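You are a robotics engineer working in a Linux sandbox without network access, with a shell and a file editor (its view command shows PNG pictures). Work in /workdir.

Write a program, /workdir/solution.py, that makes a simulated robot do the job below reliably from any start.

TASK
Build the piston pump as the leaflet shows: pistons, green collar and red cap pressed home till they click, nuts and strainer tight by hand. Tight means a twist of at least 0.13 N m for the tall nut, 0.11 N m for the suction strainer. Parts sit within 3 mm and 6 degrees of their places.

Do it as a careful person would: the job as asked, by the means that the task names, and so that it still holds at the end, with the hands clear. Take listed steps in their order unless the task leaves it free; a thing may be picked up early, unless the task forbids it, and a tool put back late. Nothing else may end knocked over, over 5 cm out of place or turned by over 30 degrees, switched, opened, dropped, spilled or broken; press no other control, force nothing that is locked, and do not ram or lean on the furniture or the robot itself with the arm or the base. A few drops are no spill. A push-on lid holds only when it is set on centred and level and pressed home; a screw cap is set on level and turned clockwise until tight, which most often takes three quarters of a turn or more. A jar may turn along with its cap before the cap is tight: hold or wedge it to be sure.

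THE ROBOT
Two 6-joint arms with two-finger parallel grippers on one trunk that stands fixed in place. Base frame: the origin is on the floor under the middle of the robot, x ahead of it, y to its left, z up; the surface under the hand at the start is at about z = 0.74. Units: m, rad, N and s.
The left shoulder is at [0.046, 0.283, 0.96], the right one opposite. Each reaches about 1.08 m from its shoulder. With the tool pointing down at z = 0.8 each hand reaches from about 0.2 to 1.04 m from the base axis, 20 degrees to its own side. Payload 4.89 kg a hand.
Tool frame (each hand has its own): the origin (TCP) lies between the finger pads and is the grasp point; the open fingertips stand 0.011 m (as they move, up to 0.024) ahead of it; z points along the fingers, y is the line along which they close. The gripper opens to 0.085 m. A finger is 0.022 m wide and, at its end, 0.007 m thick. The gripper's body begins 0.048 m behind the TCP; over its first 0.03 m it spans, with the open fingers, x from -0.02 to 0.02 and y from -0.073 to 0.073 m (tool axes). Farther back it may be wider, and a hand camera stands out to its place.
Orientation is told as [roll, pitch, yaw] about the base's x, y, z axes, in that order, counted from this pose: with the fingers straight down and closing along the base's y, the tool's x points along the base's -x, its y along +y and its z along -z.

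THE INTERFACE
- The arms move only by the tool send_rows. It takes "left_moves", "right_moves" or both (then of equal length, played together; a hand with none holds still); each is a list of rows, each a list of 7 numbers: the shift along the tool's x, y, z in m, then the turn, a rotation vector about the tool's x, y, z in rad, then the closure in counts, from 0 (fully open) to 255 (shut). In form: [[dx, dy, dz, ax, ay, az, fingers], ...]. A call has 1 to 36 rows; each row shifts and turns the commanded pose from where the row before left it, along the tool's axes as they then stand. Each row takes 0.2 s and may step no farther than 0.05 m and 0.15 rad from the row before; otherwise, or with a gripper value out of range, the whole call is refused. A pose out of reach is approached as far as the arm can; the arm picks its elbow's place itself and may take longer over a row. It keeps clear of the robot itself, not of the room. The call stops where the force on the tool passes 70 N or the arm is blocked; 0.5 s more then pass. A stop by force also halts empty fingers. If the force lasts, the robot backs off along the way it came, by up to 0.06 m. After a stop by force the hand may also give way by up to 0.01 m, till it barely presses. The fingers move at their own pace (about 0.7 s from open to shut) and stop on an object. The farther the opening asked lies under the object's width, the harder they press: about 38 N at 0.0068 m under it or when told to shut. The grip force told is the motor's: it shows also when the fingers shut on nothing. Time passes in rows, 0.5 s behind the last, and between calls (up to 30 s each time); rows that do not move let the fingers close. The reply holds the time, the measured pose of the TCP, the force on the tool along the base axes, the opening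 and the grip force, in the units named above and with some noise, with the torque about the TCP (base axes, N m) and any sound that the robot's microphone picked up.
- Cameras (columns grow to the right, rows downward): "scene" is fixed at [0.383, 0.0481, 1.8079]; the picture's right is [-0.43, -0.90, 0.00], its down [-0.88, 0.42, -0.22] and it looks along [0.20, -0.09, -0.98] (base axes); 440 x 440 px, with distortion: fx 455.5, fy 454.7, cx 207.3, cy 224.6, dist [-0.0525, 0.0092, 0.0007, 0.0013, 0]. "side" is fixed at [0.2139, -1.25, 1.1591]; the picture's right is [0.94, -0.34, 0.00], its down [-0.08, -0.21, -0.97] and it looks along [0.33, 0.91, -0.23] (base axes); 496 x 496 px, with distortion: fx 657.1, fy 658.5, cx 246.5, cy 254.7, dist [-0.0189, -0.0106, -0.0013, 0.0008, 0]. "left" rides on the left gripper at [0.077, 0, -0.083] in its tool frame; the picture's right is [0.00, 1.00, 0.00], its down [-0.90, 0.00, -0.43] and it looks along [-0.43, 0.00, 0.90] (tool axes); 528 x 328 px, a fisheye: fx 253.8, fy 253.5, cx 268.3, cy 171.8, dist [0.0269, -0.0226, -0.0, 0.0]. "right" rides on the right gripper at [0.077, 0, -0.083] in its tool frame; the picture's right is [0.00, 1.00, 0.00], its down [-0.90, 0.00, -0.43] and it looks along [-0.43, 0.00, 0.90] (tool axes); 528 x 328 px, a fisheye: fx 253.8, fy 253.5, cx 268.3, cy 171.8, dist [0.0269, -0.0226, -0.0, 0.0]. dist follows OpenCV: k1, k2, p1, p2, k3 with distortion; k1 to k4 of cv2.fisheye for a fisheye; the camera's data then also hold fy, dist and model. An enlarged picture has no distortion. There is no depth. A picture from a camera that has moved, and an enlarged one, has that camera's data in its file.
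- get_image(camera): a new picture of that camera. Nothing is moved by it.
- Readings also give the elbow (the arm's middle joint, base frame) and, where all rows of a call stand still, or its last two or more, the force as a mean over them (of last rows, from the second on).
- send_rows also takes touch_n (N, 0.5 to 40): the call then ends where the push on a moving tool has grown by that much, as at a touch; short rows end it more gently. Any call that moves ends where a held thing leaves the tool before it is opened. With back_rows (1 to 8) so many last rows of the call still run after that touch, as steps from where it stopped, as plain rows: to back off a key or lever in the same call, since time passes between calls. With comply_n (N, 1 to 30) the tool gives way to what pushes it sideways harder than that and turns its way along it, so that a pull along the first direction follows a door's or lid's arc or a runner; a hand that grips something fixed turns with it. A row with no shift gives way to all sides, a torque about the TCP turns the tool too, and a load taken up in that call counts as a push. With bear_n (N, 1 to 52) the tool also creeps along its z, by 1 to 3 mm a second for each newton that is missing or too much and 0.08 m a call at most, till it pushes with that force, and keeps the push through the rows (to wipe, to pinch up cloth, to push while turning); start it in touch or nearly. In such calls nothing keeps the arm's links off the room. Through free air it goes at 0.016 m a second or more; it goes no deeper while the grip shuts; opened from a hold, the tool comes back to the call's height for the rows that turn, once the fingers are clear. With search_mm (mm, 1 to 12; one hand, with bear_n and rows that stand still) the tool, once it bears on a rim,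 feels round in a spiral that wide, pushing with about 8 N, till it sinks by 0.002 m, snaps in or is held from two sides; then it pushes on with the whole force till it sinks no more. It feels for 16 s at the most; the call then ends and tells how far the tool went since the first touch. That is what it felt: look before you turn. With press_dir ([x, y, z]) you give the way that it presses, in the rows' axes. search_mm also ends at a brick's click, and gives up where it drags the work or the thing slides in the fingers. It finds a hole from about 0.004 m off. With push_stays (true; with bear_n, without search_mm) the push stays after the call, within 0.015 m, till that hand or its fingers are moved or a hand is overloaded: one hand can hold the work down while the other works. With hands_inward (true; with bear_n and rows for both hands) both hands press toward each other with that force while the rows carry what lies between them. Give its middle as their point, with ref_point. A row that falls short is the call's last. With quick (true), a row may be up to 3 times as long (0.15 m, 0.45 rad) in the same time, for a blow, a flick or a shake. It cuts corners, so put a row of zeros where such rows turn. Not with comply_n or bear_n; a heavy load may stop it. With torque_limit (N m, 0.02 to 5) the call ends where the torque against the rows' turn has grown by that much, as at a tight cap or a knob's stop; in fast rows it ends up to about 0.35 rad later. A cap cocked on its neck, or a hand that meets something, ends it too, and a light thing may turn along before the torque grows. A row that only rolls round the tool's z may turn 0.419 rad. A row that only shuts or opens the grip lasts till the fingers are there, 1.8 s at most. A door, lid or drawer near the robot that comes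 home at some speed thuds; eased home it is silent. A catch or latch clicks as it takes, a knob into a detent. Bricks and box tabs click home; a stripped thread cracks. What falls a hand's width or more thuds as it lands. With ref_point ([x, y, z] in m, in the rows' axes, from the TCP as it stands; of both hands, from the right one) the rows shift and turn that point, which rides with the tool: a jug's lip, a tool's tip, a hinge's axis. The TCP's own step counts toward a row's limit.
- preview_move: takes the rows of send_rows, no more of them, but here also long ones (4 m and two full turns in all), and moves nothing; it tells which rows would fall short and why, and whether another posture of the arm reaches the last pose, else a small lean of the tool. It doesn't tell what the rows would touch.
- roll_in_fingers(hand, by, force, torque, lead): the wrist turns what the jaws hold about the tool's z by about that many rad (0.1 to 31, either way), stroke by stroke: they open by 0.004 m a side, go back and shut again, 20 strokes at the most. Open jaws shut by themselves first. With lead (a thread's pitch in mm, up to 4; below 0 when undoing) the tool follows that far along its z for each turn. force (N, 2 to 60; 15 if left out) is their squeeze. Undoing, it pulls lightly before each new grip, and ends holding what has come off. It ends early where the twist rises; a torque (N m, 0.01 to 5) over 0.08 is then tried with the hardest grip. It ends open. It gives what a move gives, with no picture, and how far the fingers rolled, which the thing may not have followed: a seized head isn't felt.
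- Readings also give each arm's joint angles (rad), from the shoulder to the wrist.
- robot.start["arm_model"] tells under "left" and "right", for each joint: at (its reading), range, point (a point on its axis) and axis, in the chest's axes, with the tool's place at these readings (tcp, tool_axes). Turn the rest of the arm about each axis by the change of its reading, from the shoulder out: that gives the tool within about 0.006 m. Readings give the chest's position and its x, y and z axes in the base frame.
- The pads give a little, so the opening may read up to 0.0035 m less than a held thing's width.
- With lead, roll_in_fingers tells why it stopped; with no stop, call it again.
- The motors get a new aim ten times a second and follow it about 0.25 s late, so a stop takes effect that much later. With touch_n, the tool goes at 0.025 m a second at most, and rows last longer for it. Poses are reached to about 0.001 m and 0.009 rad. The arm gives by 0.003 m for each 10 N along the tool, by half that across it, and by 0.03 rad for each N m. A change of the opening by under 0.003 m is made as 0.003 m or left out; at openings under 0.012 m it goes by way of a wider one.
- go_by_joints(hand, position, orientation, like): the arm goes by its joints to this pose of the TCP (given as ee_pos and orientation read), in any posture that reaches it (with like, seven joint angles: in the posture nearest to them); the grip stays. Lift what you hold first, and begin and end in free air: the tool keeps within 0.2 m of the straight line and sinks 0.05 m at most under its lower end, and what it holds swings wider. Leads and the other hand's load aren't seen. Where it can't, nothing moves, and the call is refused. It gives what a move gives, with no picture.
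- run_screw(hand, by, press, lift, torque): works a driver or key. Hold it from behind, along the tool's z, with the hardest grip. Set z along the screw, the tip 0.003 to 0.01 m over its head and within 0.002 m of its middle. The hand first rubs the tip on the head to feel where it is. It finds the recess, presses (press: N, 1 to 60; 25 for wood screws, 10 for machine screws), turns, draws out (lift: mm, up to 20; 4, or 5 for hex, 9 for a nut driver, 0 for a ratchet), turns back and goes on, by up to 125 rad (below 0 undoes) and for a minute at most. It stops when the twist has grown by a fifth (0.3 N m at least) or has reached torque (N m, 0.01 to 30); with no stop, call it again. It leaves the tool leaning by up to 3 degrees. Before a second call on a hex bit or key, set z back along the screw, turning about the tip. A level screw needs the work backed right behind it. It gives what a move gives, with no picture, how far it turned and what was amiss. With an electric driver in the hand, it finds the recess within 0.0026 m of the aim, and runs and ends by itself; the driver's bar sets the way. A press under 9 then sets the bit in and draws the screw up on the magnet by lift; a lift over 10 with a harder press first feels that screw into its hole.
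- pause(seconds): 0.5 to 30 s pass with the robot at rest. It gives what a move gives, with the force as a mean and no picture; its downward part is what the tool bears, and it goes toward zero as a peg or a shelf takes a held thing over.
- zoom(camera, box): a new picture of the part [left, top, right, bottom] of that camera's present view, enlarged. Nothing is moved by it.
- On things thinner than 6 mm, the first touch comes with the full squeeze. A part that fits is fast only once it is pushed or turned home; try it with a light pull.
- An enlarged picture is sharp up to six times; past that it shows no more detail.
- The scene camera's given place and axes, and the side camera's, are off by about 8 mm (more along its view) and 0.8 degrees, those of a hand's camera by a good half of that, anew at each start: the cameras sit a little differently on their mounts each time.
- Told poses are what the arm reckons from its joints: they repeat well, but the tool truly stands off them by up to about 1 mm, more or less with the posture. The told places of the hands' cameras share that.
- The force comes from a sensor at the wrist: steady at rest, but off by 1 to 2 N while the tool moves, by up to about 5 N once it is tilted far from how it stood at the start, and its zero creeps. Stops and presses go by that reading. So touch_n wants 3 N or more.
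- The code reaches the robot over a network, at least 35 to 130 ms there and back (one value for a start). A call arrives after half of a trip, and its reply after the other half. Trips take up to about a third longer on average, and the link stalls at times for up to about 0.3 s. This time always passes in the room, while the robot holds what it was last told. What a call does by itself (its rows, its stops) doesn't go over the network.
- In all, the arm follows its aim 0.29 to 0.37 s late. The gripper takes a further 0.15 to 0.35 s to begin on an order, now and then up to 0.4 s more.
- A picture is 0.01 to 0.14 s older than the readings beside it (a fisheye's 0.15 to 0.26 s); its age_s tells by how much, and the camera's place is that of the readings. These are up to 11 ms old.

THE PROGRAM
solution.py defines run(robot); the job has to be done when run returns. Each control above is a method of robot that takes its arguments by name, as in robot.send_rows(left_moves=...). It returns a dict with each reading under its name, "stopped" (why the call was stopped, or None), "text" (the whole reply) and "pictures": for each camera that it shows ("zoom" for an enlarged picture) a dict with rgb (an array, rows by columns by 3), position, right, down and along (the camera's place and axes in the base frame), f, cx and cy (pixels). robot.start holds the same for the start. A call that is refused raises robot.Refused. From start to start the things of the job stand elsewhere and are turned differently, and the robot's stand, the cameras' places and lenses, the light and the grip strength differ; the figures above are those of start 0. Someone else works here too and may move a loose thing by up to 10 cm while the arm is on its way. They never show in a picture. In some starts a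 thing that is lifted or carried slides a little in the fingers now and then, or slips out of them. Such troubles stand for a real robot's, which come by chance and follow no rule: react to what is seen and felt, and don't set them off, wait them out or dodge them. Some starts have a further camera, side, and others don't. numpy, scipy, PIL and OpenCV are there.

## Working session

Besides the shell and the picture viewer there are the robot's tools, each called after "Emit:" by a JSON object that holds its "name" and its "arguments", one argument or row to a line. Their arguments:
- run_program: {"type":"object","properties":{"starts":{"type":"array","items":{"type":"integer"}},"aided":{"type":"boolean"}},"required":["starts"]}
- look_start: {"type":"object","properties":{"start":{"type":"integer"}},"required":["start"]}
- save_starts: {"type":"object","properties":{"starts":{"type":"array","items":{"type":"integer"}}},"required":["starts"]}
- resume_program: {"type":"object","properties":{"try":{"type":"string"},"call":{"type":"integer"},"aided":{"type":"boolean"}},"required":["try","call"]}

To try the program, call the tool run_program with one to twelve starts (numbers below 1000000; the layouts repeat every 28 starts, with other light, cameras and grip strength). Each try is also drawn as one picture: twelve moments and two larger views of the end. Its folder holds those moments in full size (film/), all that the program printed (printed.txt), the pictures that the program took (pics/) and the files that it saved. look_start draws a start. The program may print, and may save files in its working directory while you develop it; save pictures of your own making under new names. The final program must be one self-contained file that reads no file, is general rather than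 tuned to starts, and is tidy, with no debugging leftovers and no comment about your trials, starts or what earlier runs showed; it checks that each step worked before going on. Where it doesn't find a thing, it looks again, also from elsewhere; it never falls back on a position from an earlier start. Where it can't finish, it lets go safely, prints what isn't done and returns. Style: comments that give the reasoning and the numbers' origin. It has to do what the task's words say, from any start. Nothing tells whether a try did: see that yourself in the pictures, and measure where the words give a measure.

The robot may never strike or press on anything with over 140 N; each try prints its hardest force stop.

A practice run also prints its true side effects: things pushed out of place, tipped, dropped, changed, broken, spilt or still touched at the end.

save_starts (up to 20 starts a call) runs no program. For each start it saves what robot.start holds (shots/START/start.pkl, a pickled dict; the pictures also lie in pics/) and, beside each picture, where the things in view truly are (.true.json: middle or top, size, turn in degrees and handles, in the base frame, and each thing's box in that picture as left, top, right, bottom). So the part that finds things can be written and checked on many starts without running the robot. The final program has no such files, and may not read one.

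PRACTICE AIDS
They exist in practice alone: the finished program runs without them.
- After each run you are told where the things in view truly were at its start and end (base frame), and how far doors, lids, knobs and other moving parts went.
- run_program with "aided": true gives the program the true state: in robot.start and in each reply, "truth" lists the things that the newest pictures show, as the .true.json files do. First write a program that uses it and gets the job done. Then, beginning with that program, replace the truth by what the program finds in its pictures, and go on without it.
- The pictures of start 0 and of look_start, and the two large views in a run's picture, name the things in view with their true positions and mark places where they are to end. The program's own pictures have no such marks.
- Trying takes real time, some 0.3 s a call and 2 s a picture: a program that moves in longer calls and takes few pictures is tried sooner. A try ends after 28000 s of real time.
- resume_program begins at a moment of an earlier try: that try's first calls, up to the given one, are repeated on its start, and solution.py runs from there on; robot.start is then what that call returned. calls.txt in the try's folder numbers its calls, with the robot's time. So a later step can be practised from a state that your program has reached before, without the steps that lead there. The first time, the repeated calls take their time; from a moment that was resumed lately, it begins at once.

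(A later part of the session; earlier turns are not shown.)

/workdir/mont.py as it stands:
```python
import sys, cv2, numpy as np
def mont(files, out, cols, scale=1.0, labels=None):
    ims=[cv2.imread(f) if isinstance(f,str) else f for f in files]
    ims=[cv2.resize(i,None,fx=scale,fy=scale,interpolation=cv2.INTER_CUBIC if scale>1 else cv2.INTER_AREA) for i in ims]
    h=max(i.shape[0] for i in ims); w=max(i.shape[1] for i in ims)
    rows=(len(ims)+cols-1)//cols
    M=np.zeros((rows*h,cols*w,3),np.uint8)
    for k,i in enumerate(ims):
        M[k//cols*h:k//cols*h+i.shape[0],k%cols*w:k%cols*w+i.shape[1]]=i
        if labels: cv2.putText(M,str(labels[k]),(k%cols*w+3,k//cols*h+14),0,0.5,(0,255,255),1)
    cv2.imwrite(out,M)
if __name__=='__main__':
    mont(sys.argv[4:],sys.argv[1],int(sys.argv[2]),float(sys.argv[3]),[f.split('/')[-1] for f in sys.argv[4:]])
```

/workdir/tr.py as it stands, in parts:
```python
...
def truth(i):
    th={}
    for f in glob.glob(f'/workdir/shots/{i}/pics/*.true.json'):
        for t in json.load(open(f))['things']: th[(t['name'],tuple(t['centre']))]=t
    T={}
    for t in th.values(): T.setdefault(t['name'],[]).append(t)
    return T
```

View /workdir/v/a.png

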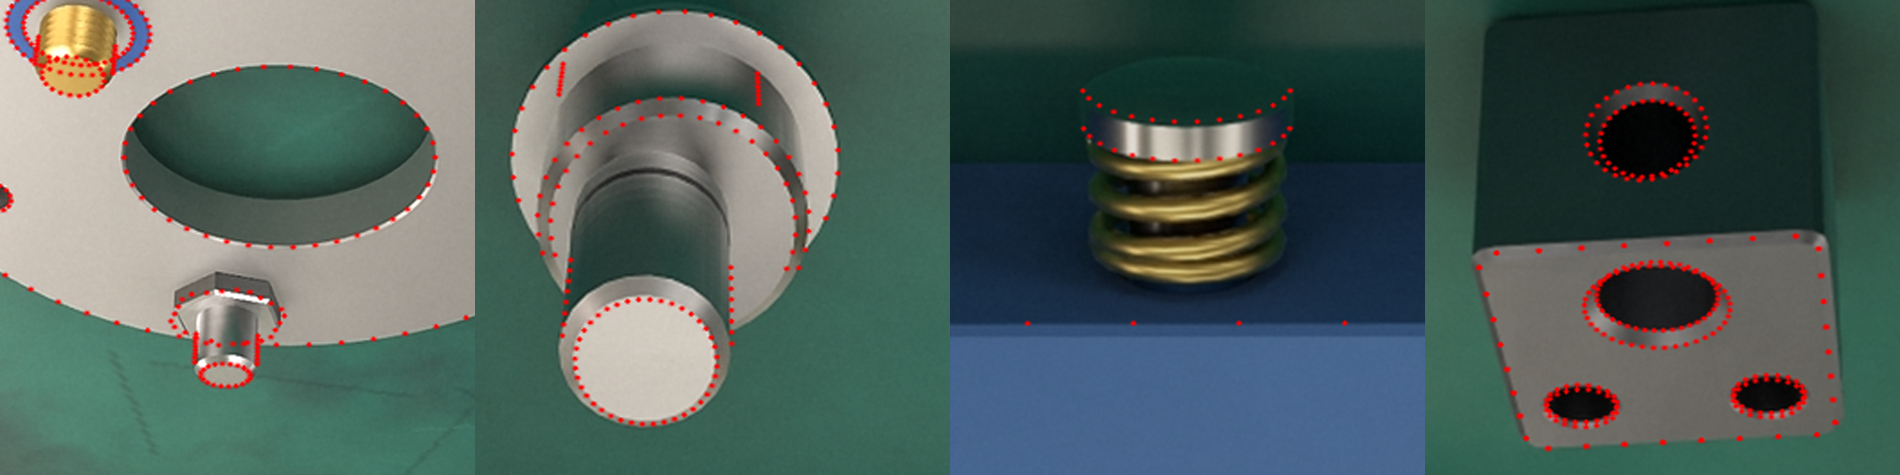

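```bash
cd /workdir && ls && cat src/a_geometry.py && cat src/b_parts.py
```

```text
dev.py
explib.py
g1.pkl
g1.py
g2.py
g3.py
g4.py
g5.py
main.py
mont.py
pg.py
pics
runs
shots
solution.py
src
start0
t1.py
tr.py
v
"""Builds the piston pump in the order of its leaflet.

Each hand camera is first calibrated on the pump's housing. Every part is then found by fitting a
model of its edges to enlarged pictures, picked, measured again between the fingers, put in its place
by feel, and checked there before the next one is fetched.

Lengths are in mm and angles in rad, except at the robot's interface. A pose is a 4 x 4 matrix in the
base frame. The parts' dimensions were measured from pictures taken from several sides.
"""
import cv2
import numpy as np
from scipy.spatial.transform import Rotation

DEG = np.pi / 180
UP = np.array([0., 0., 1.])


# ---------------------------------------------------------------------------------------- poses

def pose(at=(0, 0, 0), yaw=0., pitch=0., roll=0.):
    matrix = np.eye(4)
    matrix[:3, :3] = Rotation.from_euler("xyz", [roll, pitch, yaw]).as_matrix()
    matrix[:3, 3] = at
    return matrix


def nudge(six):
    """The pose of a small shift (first three numbers) and turn (last three, a rotation vector)."""
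    matrix = np.eye(4)
    matrix[:3, :3] = cv2.Rodrigues(np.asarray(six[3:], float))[0]
    matrix[:3, 3] = six[:3]
    return matrix


def inverse(frame):
    return np.linalg.inv(frame)


def apply(frame, points):
    return np.asarray(points, float) @ frame[:3, :3].T + frame[:3, 3]


def origin(frame):
    return frame[:3, 3].copy()


def shifted(frame, by):
    return pose(by) @ frame


def yaw_of(frame):
    return np.arctan2(frame[1, 0], frame[0, 0])


def tilt_of(frame):
    return np.arccos(np.clip(frame[2, 2], -1, 1))


def wrap(angle, period=2 * np.pi):
    return (angle + period / 2) % period - period / 2


def polar(radius, angle, z=0.):
    return np.array([radius * np.cos(angle), radius * np.sin(angle), z])


def length(vector):
    return float(np.linalg.norm(vector))


def span(reach, step):
    """Evenly spaced values from -reach to reach, with 0 among them."""
    count = int(round(reach / step))
    return np.arange(-count, count + 1) * step


def grid(reach, step, axes=((1, 0, 0), (0, 1, 0))):
    """Shifts that fill a disc in the plane of two axes."""
    a, b = (v.ravel() for v in np.meshgrid(span(reach, step), span(reach, step)))
    return (np.c_[a, b] @ np.asarray(axes, float))[np.hypot(a, b) <= reach + step / 2]


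# --------------------------------------------------------------------------------------- shapes

class Shape:
    """What a camera can see of a thing: its edges, and the solids that may hide them."""
    SKIN = 0.3                                   # solids are this much thinner than their edges
    RAY = np.geomspace(0.7, 130, 30)             # where a line of sight is tested for solids

    def __init__(self, spacing=2.):
        self.spacing = spacing
        self.points, self.tangents = np.zeros((0, 3)), np.zeros((0, 3))
        self.walls, self.solids = [], []

    def _add(self, points, tangents):
        self.points = np.vstack([self.points, points])
        self.tangents = np.vstack([self.tangents, tangents])
        return self

    def _segment(self, a, b):
        a, b = np.asarray(a, float), np.asarray(b, float)
        count = max(2, int(length(b - a) / self.spacing))
        share = (np.arange(count)[:, None] + 0.5) / count
        return a + (b - a) * share, np.tile((b - a) / length(b - a), (count, 1))

    def line(self, a, b):
        return self._add(*self._segment(a, b))

    def circle(self, radius, z, at=(0, 0), frame=np.eye(4)):
        a = np.linspace(0, 2 * np.pi, max(14, int(2 * np.pi * radius / self.spacing)), endpoint=False)
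        points = np.c_[at[0] + radius * np.cos(a), at[1] + radius * np.sin(a), np.full(len(a), z)]
        return self._add(apply(frame, points), np.c_[-np.sin(a), np.cos(a), 0 * a] @ frame[:3, :3].T)

    def polygon(self, corners, z, rounding=0.):
        """The sides of a polygon, without their ends where the corners are rounded."""
        corners = np.c_[corners, np.full(len(corners), z)]
        for a, b in zip(corners, np.roll(corners, -1, axis=0)):
            trim = (b - a) / length(b - a) * rounding
            self.line(a + trim, b - trim)
        return self

    def drum(self, profile, at=(0, 0), bore=0., outline=True):
        """A turned solid; the profile is a list of (radius, z), rising."""
        radii, heights = np.array(profile, float).T

        def inside(p):
            r = np.hypot(p[..., 0] - at[0], p[..., 1] - at[1])
            return ((p[..., 2] > heights[0] + self.SKIN) & (p[..., 2] < heights[-1] - self.SKIN)
                    & (r < np.interp(p[..., 2], heights, radii) - self.SKIN) & (r >= bore + self.SKIN * (bore > 0)))
        self.solids.append(inside)
        if outline:
            self.walls += [(np.array(at, float), r0, z0 + 0.5, z1 - 0.5)
                           for (r0, z0), (r1, z1) in zip(profile, profile[1:]) if r0 == r1 and z1 - z0 > 3]
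        return self

    def prism(self, corners, z0, z1):
        """A convex upright solid; the corners run anticlockwise."""
        corners = np.asarray(corners, float)
        sides = np.roll(corners, -1, axis=0) - corners
        normals = np.c_[sides[:, 1], -sides[:, 0]] / np.linalg.norm(sides, axis=1)[:, None]
        limits = (normals * corners).sum(axis=1) - self.SKIN
        self.solids.append(lambda p: (p[..., 2] > z0 + self.SKIN) & (p[..., 2] < z1 - self.SKIN)
                           & (p[..., :2] @ normals.T < limits).all(axis=-1))
        return self

    def contains(self, points):
        return np.any([inside(points) for inside in self.solids], axis=0)

    def seen(self, frame, view, others=()):
        """The edges that the view can show when the thing stands at frame: points and tangents in the
        thing's own axes. others lists the (shape, pose) of things that may be in the way."""
        eye = apply(inverse(frame), view.eye)
        parts = [(self.points, self.tangents)]
        for at, radius, z0, z1 in self.walls:
            dx, dy = eye[:2] - at
            if np.hypot(dx, dy) > 2 * radius:
                half = np.arccos(radius / np.hypot(dx, dy))
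                for angle in np.arctan2(dy, dx) + np.array([-half, half]):
                    parts.append(self._segment(polar(radius, angle, z0) + [*at, 0], polar(radius, angle, z1) + [*at, 0]))
        points, tangents = (np.vstack(column) for column in zip(*parts))
        sight = (eye - points) / np.linalg.norm(eye - points, axis=1)[:, None]
        rays = points[:, None] + sight[:, None] * self.RAY[:, None]
        hidden = self.contains(rays).any(axis=1) | (np.abs((sight * tangents).sum(axis=1)) > 0.97)
        for shape, where in [*others, *view.fingers]:
            hidden |= shape.contains(apply(inverse(where) @ frame, rays)).any(axis=1)
        shown = ~hidden & view.holds(apply(frame, points))
        return points[shown], tangents[shown]


def rectangle(x0, x1, y0, y1):
    return [(x0, y0), (x1, y0), (x1, y1), (x0, y1)]


def hexagon(across_flats, at=(0, 0)):
    return [polar(across_flats / np.sqrt(3), k * 60 * DEG)[:2] + at for k in range(6)]


def tip_depth(opening):
    """How far the fingertips stand ahead of the TCP: they swing on 57.5 mm links whose pivots lie
    5.7 mm outside the pads of the shut gripper; 11 mm when open, 24.5 mm at the most."""
    return np.sqrt(57.5 ** 2 - (opening / 2 - 5.7) ** 2) - 33.0


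def finger_shape(opening):
    """The fingers in the hand's axes (x ahead, z up): pads, their backs, and the links above them."""
    shape, tip = Shape(), -tip_depth(opening)
    for side in (-1, 1):
        for half_width, inner, outer, z0, z1 in ((11.8, -0.4, 8.5, tip - 0.8, tip + 40), (9, 0, 15, tip + 8, tip + 45),
                                                 (21, -1.5, 45, tip + 36, 90)):
            y0, y1 = sorted([side * (opening / 2 + inner), side * (opening / 2 + outer)])
            shape.prism(rectangle(-half_width, half_width, y0, y1), z0, z1)
    return shape


# --------------------------------------------------------------- the fixtures, and the pump's plan
# The housing's axes: origin on the bench under its middle, x towards the element of the leaflet's step 4.

DECK = 34.                                       # the housing's top, over the bench
SEAT = 26.3                                      # the floor of the main bearing's seat
STUD_CIRCLE, STUD_TOP = 55., 99.
STUD_ANGLES = np.array([60, -60, 192]) * DEG     # uneven, so that the ring fits one way only
ELEMENT_ANGLES = np.array([0, 120, -120]) * DEG
DOWEL_CIRCLE, DOWEL_SPACING = 59.5, 17.


def housing_shape():
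    shape = Shape(spacing=4.)
    shape.polygon(rectangle(-91, 91, -91, 91), 7.3, rounding=12).prism(rectangle(-91, 91, -91, 91), 0, 7.3)
    shape.prism(rectangle(-72, 72, -72, 72), 7, 15.2)
    for x, y in rectangle(-62, 62, -62, 62):
        shape.circle(4.1, 15.2, (x, y))
    shape.circle(70, DECK).drum([(71, 15), (71, DECK - 1), (70, DECK)], bore=21.2, outline=False)
    shape.circle(22.15, DECK).circle(11.15, SEAT)
    for angle in STUD_ANGLES:
        at = polar(STUD_CIRCLE, angle)[:2]
        shape.drum([(4.87, DECK + 8), (4.87, STUD_TOP - 18), (5, STUD_TOP)], at).circle(4.2, STUD_TOP, at)
    for angle in ELEMENT_ANGLES:
        for side in (-1, 1):
            at = apply(pose(yaw=angle), [DOWEL_CIRCLE, side * DOWEL_SPACING / 2, 0])[:2]
            shape.drum([(2.96, DECK + 2), (2.96, DECK + 15)], at).circle(2, DECK + 16, at)
    return shape


HOUSING = housing_shape()
```

```bash
cd /workdir && cat src/c_vision.py && cat dev.py && cat t1.py
```

```text
# --------------------------------------------------------------------------------------- vision

class View:
    """An enlarged (so undistorted) picture of a hand camera."""

    def __init__(self, picture, hand_pose, opening, mount_error=np.eye(4), white=np.ones(3)):
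        self.rgb = picture["rgb"].astype(np.float32)
        self.smooth = cv2.GaussianBlur(self.rgb, (0, 0), 0.8)
        self.f, self.centre = picture["f"], np.array([picture["cx"], picture["cy"]])
        self.told = pose(np.array(picture["position"]) * 1000)
        self.told[:3, :3] = Rotation.from_matrix(
            np.array([picture["right"], picture["down"], picture["along"]]).T).as_matrix()
        self.hand_pose, self.white = hand_pose, white
        self.fingers = [(finger_shape(opening), hand_pose)]
        self.fields = {}
        self.correct(mount_error)

    def correct(self, mount_error):
        self.camera = self.told @ mount_error
        self.eye = origin(self.camera)

    def project(self, points):
        q = (points - self.eye) @ self.camera[:3, :3]
        return self.centre + self.f * q[..., :2] / np.maximum(q[..., 2:], 1)

    def project_edges(self, points, tangents):
        """The edges' pixels and their normals in the picture."""
        pixels = self.project(points)
        along = self.project(points + 0.1 * tangents) - pixels
        return pixels, np.c_[along[:, 1], -along[:, 0]] / np.linalg.norm(along, axis=1)[:, None]

    def holds(self, points, margin=4):
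        pixels = self.project(points)
        return ((pixels > margin) & (pixels < np.array(self.rgb.shape[1::-1]) - 1 - margin)).all(axis=-1)

    def pixel_size(self, point):
        return length(point - self.eye) / self.f

    def colours(self, points):
        """White-balanced colours at these points; NaN outside the picture."""
        pixels = self.project(points).astype(np.float32).reshape(-1, points.shape[-2], 2)
        found = cv2.remap(self.smooth, pixels, None, cv2.INTER_LINEAR, borderValue=(np.nan,) * 3)
        return found.reshape(points.shape) / self.white

    def field(self, blur):
        """Edge direction at each pixel as (cos, sin) of twice its angle, of length 1 at a clear edge and
        0 in smooth shading. It depends neither on the brightness nor on which side is the brighter."""
        blur = max(round(blur * 4) / 4, 0.5)
        if blur not in self.fields:
            image = cv2.GaussianBlur(self.rgb, (0, 0), max(0.7, 0.6 * blur))
            gx, gy = (cv2.Sobel(image, cv2.CV_32F, *d, scale=1 / 8) for d in ((1, 0), (0, 1)))
            xx, yy, xy = ((a * b).sum(axis=2) for a, b in ((gx, gx), (gy, gy), (gx, gy)))
            faint = (8 / max(1.3, blur)) ** 2            # a step of some 15 grey levels counts half
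            field = np.dstack([xx - yy, 2 * xy]) / (xx + yy + faint)[..., None]
            self.fields[blur] = cv2.GaussianBlur(field, (0, 0), 0.4 * blur)
        return self.fields[blur]

    def edges_near(self, points, tangents, reach):
        """For each model edge, the picture's clearest edge within reach pixels across it: its pixel, the
        normal, and a weight that is 0 where there is none."""
        pixels, normals = self.project_edges(points, tangents)
        steps = span(reach + 1, 0.5)
        across = pixels[:, None] + normals[:, None] * steps[:, None]
        along = normals[:, None, ::-1] * [-1, 1]
        profile = sum(cv2.remap(self.smooth, (across + k * along).astype(np.float32), None, cv2.INTER_CUBIC,
                                borderMode=cv2.BORDER_REPLICATE) for k in (-1, 0, 1)) / 3
        slope = np.linalg.norm(profile[:, 2:] - profile[:, :-2], axis=2)
        before, peak, after, steps = slope[:, :-2], slope[:, 1:-1], slope[:, 2:], steps[2:-2]
        merit = np.where((peak >= before) & (peak > after), np.sqrt(peak) * np.exp(-(steps / reach) ** 2), 0)
        best = np.arange(len(points)), merit.argmax(axis=1)
        a, b, c = before[best], peak[best], after[best]
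        offset = steps[best[1]] + np.clip(0.25 * (a - c) / np.minimum(a - 2 * b + c, -1e-6), -0.25, 0.25)
        return pixels + normals * offset[:, None], normals, (merit[best] > 0) * np.clip((b - 3) / 12, 0, 1)


def scan(view, shape, frames, shifts, step, others=(), most=120):
    """Tries the shape at each of the frames, moved by each of the shifts (step apart). Returns for each
    frame the best (score, pose), best first; the score is 1 if the picture shows every edge."""
    field = view.field(step / view.pixel_size(origin(frames[0])))
    results = []
    for frame in frames:
        points, tangents = shape.seen(frame, view, others)
        if len(points) < 12:
            continue
        some = np.linspace(0, len(points) - 1, min(most, len(points))).astype(int)
        points = apply(frame, points[some])
        _, n = view.project_edges(points, tangents[some] @ frame[:3, :3].T)
        wanted = np.c_[n[:, 0] ** 2 - n[:, 1] ** 2, 2 * n[:, 0] * n[:, 1]].astype(np.float32).ravel()
        base = ((points - view.eye) @ view.camera[:3, :3]).astype(np.float32)
        moves = (shifts @ view.camera[:3, :3]).astype(np.float32)
        scores = []
        for first in range(0, len(moves), 4000):
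            x, y, z = (moves[first:first + 4000, k, None] + base[:, k] for k in range(3))
            found = cv2.remap(field, x / z * np.float32(view.f) + np.float32(view.centre[0]),
                              y / z * np.float32(view.f) + np.float32(view.centre[1]), cv2.INTER_LINEAR)
            scores.append(found.reshape(len(x), -1) @ wanted / len(points))
        scores = np.concatenate(scores)
        results.append((float(scores.max()), shifted(frame, shifts[scores.argmax()])))
    return sorted(results, key=lambda result: -result[0])


def adjust(views, shape, place, leeway, reaches, others=()):
    """Least squares on the edges. place(x, view) gives the shape's pose for the unknowns x (and may
    correct the view); leeway is how far each unknown is expected from 0, in its own unit. Returns x and
    the share of the model's edges that the pictures show within a pixel."""
    leeway = np.asarray(leeway, float)
    x = np.zeros(len(leeway))
    for reach in reaches:
        matches = []
        for view in views:
            frame = place(x, view)
            points, tangents = shape.seen(frame, view, others)
            if len(points):
                matches.append((view, points, *view.edges_near(apply(frame, points), tangents @ frame[:3, :3].T, reach)))
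        if not matches:
            return x, 0.

        def misfit(trial):
            return np.concatenate([((view.project(apply(place(trial, view), points)) - pixels) * normals).sum(axis=1)
                                   for view, points, pixels, normals, _ in matches])
        clear = np.concatenate([match[4] for match in matches])
        error = misfit(x)
        slopes = np.array([misfit(x + 1e-3 * unit) - error for unit in np.diag(leeway)]).T / 1e-3
        step = np.zeros(len(x))
        for _ in range(6):
            weight = clear / (1 + ((error + slopes @ step) / (0.35 * reach)) ** 2) ** 2
            # Neighbouring edge points err together, so that about 25 of them count as one measurement.
            normal = slopes.T @ (slopes * weight[:, None]) + 25 * np.eye(len(x))
            step = -np.linalg.solve(normal, slopes.T @ (weight * error) + 25 * x / leeway)
        x = x + step * leeway
    return x, float(np.mean((np.abs(misfit(x)) < 1) & (clear > 0.15)))


def refine(view, shape, frame, leeway, axes=np.eye(4), pivot=(0, 0, 0), others=()):
    """Fits one thing in one view. leeway is for shifts along and turns about the given axes; the turns
    are about the pivot, a point of the thing. Returns the share of edges found, and the pose."""
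    about = axes.copy()
    about[:3, 3] = apply(frame, pivot)
    rest = inverse(about) @ frame
    start = float(np.clip(0.7 / view.pixel_size(origin(frame)), 2, 5))
    x, share = adjust([view], shape, lambda x, _: about @ nudge(x) @ rest, leeway,
                      (start, start, (start + 2) / 2, 2, 2, 2), others)
    return share, about @ nudge(x) @ rest

import glob,pickle,time,cv2,numpy as np
from mont import mont
np.set_printoptions(suppress=True,linewidth=170,precision=2)
exec(''.join(open(f).read() for f in sorted(glob.glob('/workdir/src/[a-z]_*.py'))))
def over(view,shape,frame,others=(),scale=1,im=None,col=(0,0,255)):
    if im is None: im=cv2.resize(view.rgb.astype(np.uint8)[...,::-1],None,fx=scale,fy=scale,interpolation=cv2.INTER_CUBIC)
    P,_=shape.seen(frame,view,others)
    for u in (view.project(apply(frame,P))+.5)*scale-.5: cv2.circle(im,(int(u[0]*16),int(u[1]*16)),14,col,-1,cv2.LINE_AA,4)
    return im
def hpose(r,h):
    o=r[h+'_orientation']; return pose(np.array(r[h+'_ee_pos'])*1e3,o[2],o[1],o[0])
def mkview(i,*a): return View(i[3],hpose(i[2],i[1]),i[2][i[1]+'_grip_width']*1e3,*a)
from dev import *
def find_housing(view):
    rim=Shape(4.).circle(70.5,DECK).circle(22,DECK).circle(11.15,SEAT).drum([(71,15),(71,DECK-1)],bore=21,outline=False)
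    ray=view.camera[:3,:3]@np.r_[(np.array([264,264])-view.centre)/view.f,1]; mid=view.eye+ray*(740-view.eye[2])/ray[2]
    s,f=scan(view,rim,[pose(mid)],grid(300,2.5),2.5)[0]
    r=scan(view,HOUSING,[pose(origin(f),a) for a in span(np.pi,4*DEG)],grid(6,2),2,most=300)
    return s,r[0]
def calibrate(views,h):
    def place(x,v): v.correct(nudge(x[:6])); return shifted(h,x[6:9])@pose(yaw=x[9])
    # each view alone first
    own=[]
    for v in views:
        best=max((scan(v,HOUSING,[shifted(h,[0,0,dz])@pose(yaw=a) for a in span(3*DEG,1.5*DEG)],grid(24,1.5),1.5,most=250)[0] for dz in span(15,3)),key=lambda r:r[0])
        sh,f=refine(v,HOUSING,best[1],[3,3,3,.02,.02,.02]); own.append(f); print(round(best[0],2),round(sh,2),end='; ')
    pts=HOUSING.points[::10]
    from scipy.optimize import least_squares
    tg=[v.project(apply(f,pts)) for v,f in zip(views,own)]
    lee=np.array([5,5,8,.01,.01,.01,20,20,20,.05])
    def res(x):
        out=[]
        for v,t in zip(views,tg): fr=place(x*lee,v); out.append((v.project(apply(fr,pts))-t).ravel())
        return np.concatenate(out+[3*x])
    x0=least_squares(res,np.zeros(10),loss='soft_l1').x*lee
    x,sh=adjust(views,HOUSING,lambda x,v:place(x0+x,v),lee,(3,2,2,2))
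    x+=x0
    return nudge(x[:6]),place(x,views[0]),sh,x
for d in sorted(glob.glob('runs/*/data.pkl')):
    H,T,idx=pickle.load(open(d,'rb')); t=time.time()
    v=mkview(idx[0]); s,(s2,h)=find_housing(v); print(d,round(s,2),round(s2,2),origin(h)-H*1e3,round(yaw_of(h)/DEG),time.time()-t)
    out={}
    for hand in('right','left'):
        t=time.time(); views=[mkview(i) for i in idx if i[0]=='cal' and i[1]==hand]
        m,h,sh,x=calibrate(views,h); print('\n ',hand,x[:3],x[3:6]*1e3,origin(h)-H*1e3,round(yaw_of(h)*1e3,1),round(sh,2),round(time.time()-t,1))
        for v in views: v.correct(m)
        w=np.median(np.concatenate([v.colours(apply(h,[polar(r,a,DECK) for r in(30,38,45) for a in span(3,.3)])) for v in views]),axis=0); print('  white',w)
        out[hand]=(m,h,w)
    pickle.dump(out,open(d.replace('data','cal'),'wb'))
```

```bash
cd /workdir && cat explib.py && cat main.py && cat tr.py && cat mont.py && ls runs v | head -100
```

```text
import numpy as np, cv2, pickle
from scipy.spatial.transform import Rotation as Rot
R0=np.diag([-1.,1,-1])
def rpy2R(o): return Rot.from_euler('xyz',o).as_matrix()@R0
def pose(r,h): return np.array(r[h+'_ee_pos']), rpy2R(r[h+'_orientation'])
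class X:
    def __init__(s,robot): s.robot=robot; s.r=robot.start; s.g={'left':0,'right':0}; s.log=[]
    def call(s,name,**k):
        r=getattr(s.robot,name)(**k); s.r={**s.r,**r}; return s.r
    def move(s,h,p,R,g=None,step=0.04,**k):
        if g is not None: s.g[h]=g
        p0,Ra=pose(s.r,h); p=np.array(p,float)
        rv=Rot.from_matrix(Ra.T@R).as_rotvec()
        n=int(max(1,np.ceil(np.linalg.norm(p-p0)/step),np.ceil(np.linalg.norm(rv)/0.14)))
        rows=[]
        for i in range(n):
            Ri=Ra@Rot.from_rotvec(rv*i/n).as_matrix()
            rows.append([*(Ri.T@(p-p0)/n),*(rv/n),s.g[h]])
        for i in range(0,n,36):
            s.call('send_rows',**{h+'_moves':[[float(x) for x in r] for r in rows[i:i+36]]},**k)
        p1,R1=pose(s.r,h)
        if np.linalg.norm(p1-p)>.003: print('move',h,np.round(p,4),'err mm',np.round((p1-p)*1e3,1),np.round(Rot.from_matrix(R1@R.T).as_rotvec(),4),s.r['stopped'],s.r['time_s'])
    def pix(s,h,P):
        p,R=pose(s.r,h); c=p+R@np.array([.077,0,-.083])
        A=R@np.array([[0,1,0],[-.902,0,-.431],[-.431,0,.902]]).T
        v=A.T@(np.array(P)-c); r=np.hypot(v[0],v[1]); th=np.arctan2(r,v[2]); d=th*(1+.0269*th**2-.0226*th**4)
        pc=s.robot.start['pictures'][h]
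        return np.array([pc['cx']+pc['f']*d*v[0]/r, pc['cy']+pc['f']*d*v[1]/r]), np.linalg.norm(v)
    def shot(s,h,P,size,tag=''):
        u,d=s.pix(h,P); w=max(44,254*size/d/2)
        box=[int(max(0,u[0]-w)),int(max(0,u[1]-w)),int(min(528,u[0]+w)),int(min(328,u[1]+w))]
        s.call('zoom',camera=h,box=box)
        return s.r['pictures']['zoom']
    def look(s,h,P,dist,tilt,yaw):
        "camera axis through P; tilt from vertical"
        R=Rot.from_euler('z',yaw).as_matrix()@Rot.from_euler('y',np.radians(25.5)-tilt).as_matrix()@R0
        al=R@np.array([-.431,0,.902]); c=np.array(P)-dist*al
        s.move(h,c-R@np.array([.077,0,-.083]),R)
def run(robot):
    x=X(robot)
    T={}
    for t in robot.start['truth']: T.setdefault(t['name'],[]).append(t)
    H=np.array([t['centre'] for t in T['sprung piston']]).mean(0)-[.1,.235,0]; H[2]=.74
    idx=[]
    def rec(tag,h):
        p=x.r['pictures']['zoom']; idx.append((tag,h,{k:v for k,v in x.r.items() if k not in('pictures','text','truth','arm_model')},p))
    park={'left':[.4,.55,1.05],'right':[.4,-.55,1.05]}
    x.move('left',park['left'],R0)
    for h in('right','left'):
        if h=='right':
            x.move(h,[.56,-.1,1.11],R0); x.call('pause',seconds=.5); x.call('zoom',camera=h,box=[148,0,388,240]); rec('wide',h)
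        for yaw,tilt,d in ((0,25.5,.24),(0,0,.24),(75,25.5,.22),(0,35,.32),(-75,25.5,.22)):
            x.look(h,H+[0,0,.03],d,np.radians(tilt),np.radians(yaw))
            x.call('pause',seconds=0.5); x.shot(h,H+[0,0,.03],0.19); rec('cal',h)
        x.move(h,pose(x.r,h)[0]*[1,1,0]+[0,0,1.0],R0)
        for dy in ((-.12,-.38) if h=='right' else (.08,.28)):
            for dx in (-.14,.02):
                x.move(h,[H[0]+dx+.03,H[1]+dy,1.06],R0); x.call('pause',seconds=.5); x.call('zoom',camera=h,box=[168,0,368,200]); rec('survey',h)
        for n,l in T.items():
            for t in l[:1 if n in('sprung piston','pump element') else 3]:
                c=np.array(t['centre'])
                if (c[1]>H[1])!=(h=='left'): continue
                if n=='transfer tube' and t is not l[0] and t['tilt']==0: continue
                p=pose(x.r,h)[0]
                if p[2]<.89: x.move(h,[p[0],p[1],.9],R0)
                x.move(h,[c[0],c[1],.9],R0)
                x.move(h,[c[0],c[1],t['foot_top_z'][1]+(.12 if n=='collector ring' else .08)],R0); x.call('pause',seconds=.5)
                x.shot(h,c,.18 if n=='collector ring' else .085); rec(t,h)
        x.move(h,pose(x.r,h)[0]*[1,1,0]+[0,0,1.0],R0)
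        x.move(h,park[h],R0)
    pickle.dump((H,T,idx),open('data.pkl','wb'))
import json,glob,numpy as np
def truth(i):
    th={}
    for f in glob.glob(f'/workdir/shots/{i}/pics/*.true.json'):
        for t in json.load(open(f))['things']: th[(t['name'],tuple(t['centre']))]=t
    T={}
    for t in th.values(): T.setdefault(t['name'],[]).append(t)
    return T
import sys, cv2, numpy as np
def mont(files, out, cols, scale=1.0, labels=None):
    ims=[cv2.imread(f) if isinstance(f,str) else f for f in files]
    ims=[cv2.resize(i,None,fx=scale,fy=scale,interpolation=cv2.INTER_CUBIC if scale>1 else cv2.INTER_AREA) for i in ims]
    h=max(i.shape[0] for i in ims); w=max(i.shape[1] for i in ims)
    rows=(len(ims)+cols-1)//cols
    M=np.zeros((rows*h,cols*w,3),np.uint8)
    for k,i in enumerate(ims):
        M[k//cols*h:k//cols*h+i.shape[0],k%cols*w:k%cols*w+i.shape[1]]=i
        if labels: cv2.putText(M,str(labels[k]),(k%cols*w+3,k//cols*h+14),0,0.5,(0,255,255),1)
    cv2.imwrite(out,M)
if __name__=='__main__':
    mont(sys.argv[4:],sys.argv[1],int(sys.argv[2]),float(sys.argv[3]),[f.split('/')[-1] for f in sys.argv[4:]])
runs:
003_start1
004_start2
005_start2
006_start2
007_start2
008_start2
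009_start2
010_start11
010_start12
010_start25
010_start27

v:
a.png
b.png
```

```bash
cd /workdir && ls start0/pics shots/0 shots/0/pics runs/010_start11 pics | head -60; python3 -c "
from tr import *
T=truth(0)
for n,l in T.items():
    for t in l: print(t)
"
```

```text
pics:

runs/010_start11:
cal.pkl
calls.txt
data.pkl
film
film.png
pics
printed.txt
solution.py

shots/0:
pics
start.pkl

shots/0/pics:
000_left.json
000_left.png
000_left.true.json
000_right.json
000_right.png
000_right.true.json
000_scene.json
000_scene.png
000_scene.true.json
000_side.json
000_side.png
000_side.true.json

start0/pics:
000_left.json
000_left.png
000_right.json
000_right.png
000_scene.json
000_scene.png
000_side.json
000_side.png
{'name': 'main bearing', 'centre': [0.609, 0.325, 0.746], 'size': [0.042, 0.042, 0.012], 'yaw': -16.0, 'tilt': 0, 'foot_top_z': [0.74, 0.752], 'box': [309, 134, 338, 163]}
{'name': 'camshaft', 'centre': [0.755, -0.184, 0.772], 'size': [0.031, 0.031, 0.064], 'yaw': -125.0, 'tilt': 0, 'foot_top_z': [0.74, 0.804], 'box': [56, 209, 81, 238]}
{'name': 'cam bearing', 'centre': [0.463, 0.159, 0.747], 'size': [0.038, 0.038, 0.014], 'yaw': 38.0, 'tilt': 0, 'foot_top_z': [0.74, 0.754], 'box': [192, 35, 224, 64]}
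{'name': 'pump element', 'centre': [0.506, 0.086, 0.753], 'size': [0.026, 0.03, 0.032], 'yaw': 172.0, 'tilt': 90, 'foot_top_z': [0.74, 0.766], 'box': [145, 70, 173, 99]}
{'name': 'pump element', 'centre': [0.664, 0.154, 0.753], 'size': [0.026, 0.03, 0.032], 'yaw': -174.0, 'tilt': 90, 'foot_top_z': [0.74, 0.766], 'box': [201, 169, 226, 196]}
{'name': 'pump element', 'centre': [0.695, 0.322, 0.753], 'size': [0.026, 0.03, 0.032], 'yaw': -163.0, 'tilt': 90, 'foot_top_z': [0.74, 0.766], 'box': [305, 186, 329, 213]}
{'name': 'transfer tube', 'centre': [0.571, -0.22, 0.755], 'size': [0.015, 0.015, 0.03], 'yaw': -106.0, 'tilt': 0, 'foot_top_z': [0.74, 0.77], 'box': [28, 133, 40, 144]}
{'name': 'transfer tube', 'centre': [0.557, -0.333, 0.755], 'size': [0.015, 0.015, 0.03], 'yaw': 67.0, 'tilt': 0, 'foot_top_z': [0.74, 0.77], 'box': [1, 131, 12, 142]}
{'name': 'transfer tube', 'centre': [0.765, -0.295, 0.755], 'size': [0.015, 0.015, 0.03], 'yaw': -46.0, 'tilt': 0, 'foot_top_z': [0.74, 0.77], 'box': [37, 211, 48, 224]}
{'name': 'collector ring', 'centre': [0.687, -0.418, 0.755], 'size': [0.132, 0.132, 0.029], 'yaw': -175.0, 'tilt': 0, 'foot_top_z': [0.74, 0.769], 'box': [-5, 159, 26, 210]}
{'name': 'sprung piston', 'centre': [0.735, 0.266, 0.758], 'size': [0.014, 0.014, 0.026], 'yaw': -90.0, 'tilt': 93, 'foot_top_z': [0.75, 0.765], 'box': [279, 213, 288, 223]}
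{'name': 'sprung piston', 'centre': [0.735, 0.22, 0.758], 'size': [0.014, 0.014, 0.026], 'yaw': -90.0, 'tilt': 93, 'foot_top_z': [0.75, 0.765], 'box': [252, 213, 259, 223]}
{'name': 'sprung piston', 'centre': [0.735, 0.174, 0.758], 'size': [0.014, 0.014, 0.026], 'yaw': -90.0, 'tilt': 93, 'foot_top_z': [0.75, 0.765], 'box': [224, 213, 233, 223]}
{'name': 'tall nut', 'centre': [0.644, -0.224, 0.762], 'size': [0.02, 0.017, 0.012], 'yaw': -84.0, 'tilt': 0, 'foot_top_z': [0.756, 0.768], 'box': [37, 168, 45, 178]}
{'name': 'tall nut', 'centre': [0.688, -0.212, 0.762], 'size': [0.02, 0.017, 0.012], 'yaw': -84.0, 'tilt': 0, 'foot_top_z': [0.756, 0.768], 'box': [46, 187, 55, 198]}
{'name': 'tall nut', 'centre': [0.641, -0.275, 0.762], 'size': [0.02, 0.017, 0.012], 'yaw': -88.0, 'tilt': 0, 'foot_top_z': [0.756, 0.768], 'box': [24, 167, 31, 177]}
```

View /workdir/start0/pics/000_scene.png

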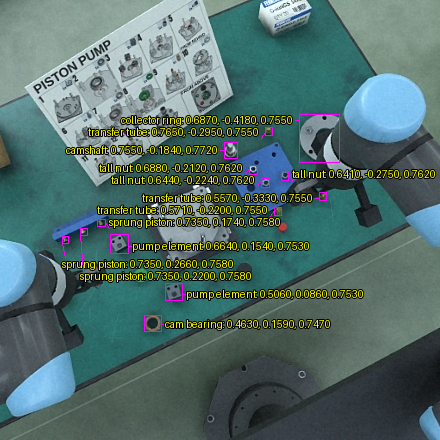

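```bash
cd /workdir && ls runs/003_start1/pics runs/004_start2/pics | head -80; python3 - <<'E'
from dev import *
for s in (11,):
    H,T,idx=pickle.load(open(f'runs/010_start{s}/data.pkl','rb'))
    ims=[i[3]['rgb'][...,::-1].copy() for i in idx if isinstance(i[0],dict)]
    mont(ims,'v/a.png',5,0.55,[i[0]['name'] for i in idx if isinstance(i[0],dict)])
    ims=[i[3]['rgb'][...,::-1].copy() for i in idx if i[0]=='survey']
    mont(ims,'v/b.png',4,0.7)
E
```

```text
runs/003_start1/pics:
000_left.json
000_left.png
000_right.json
000_right.png
000_scene.json
000_scene.png
000_side.json
000_side.png

runs/004_start2/pics:
000_left.json
000_left.png
000_right.json
000_right.png
000_scene.json
000_scene.png
000_side.json
000_side.png
001_zoom.json
001_zoom.png
002_zoom.json
002_zoom.png
003_zoom.json
003_zoom.png
004_zoom.json
004_zoom.png
005_zoom.json
005_zoom.png
006_zoom.json
006_zoom.png
007_zoom.json
007_zoom.png
008_zoom.json
008_zoom.png
009_left.json
009_left.png
```

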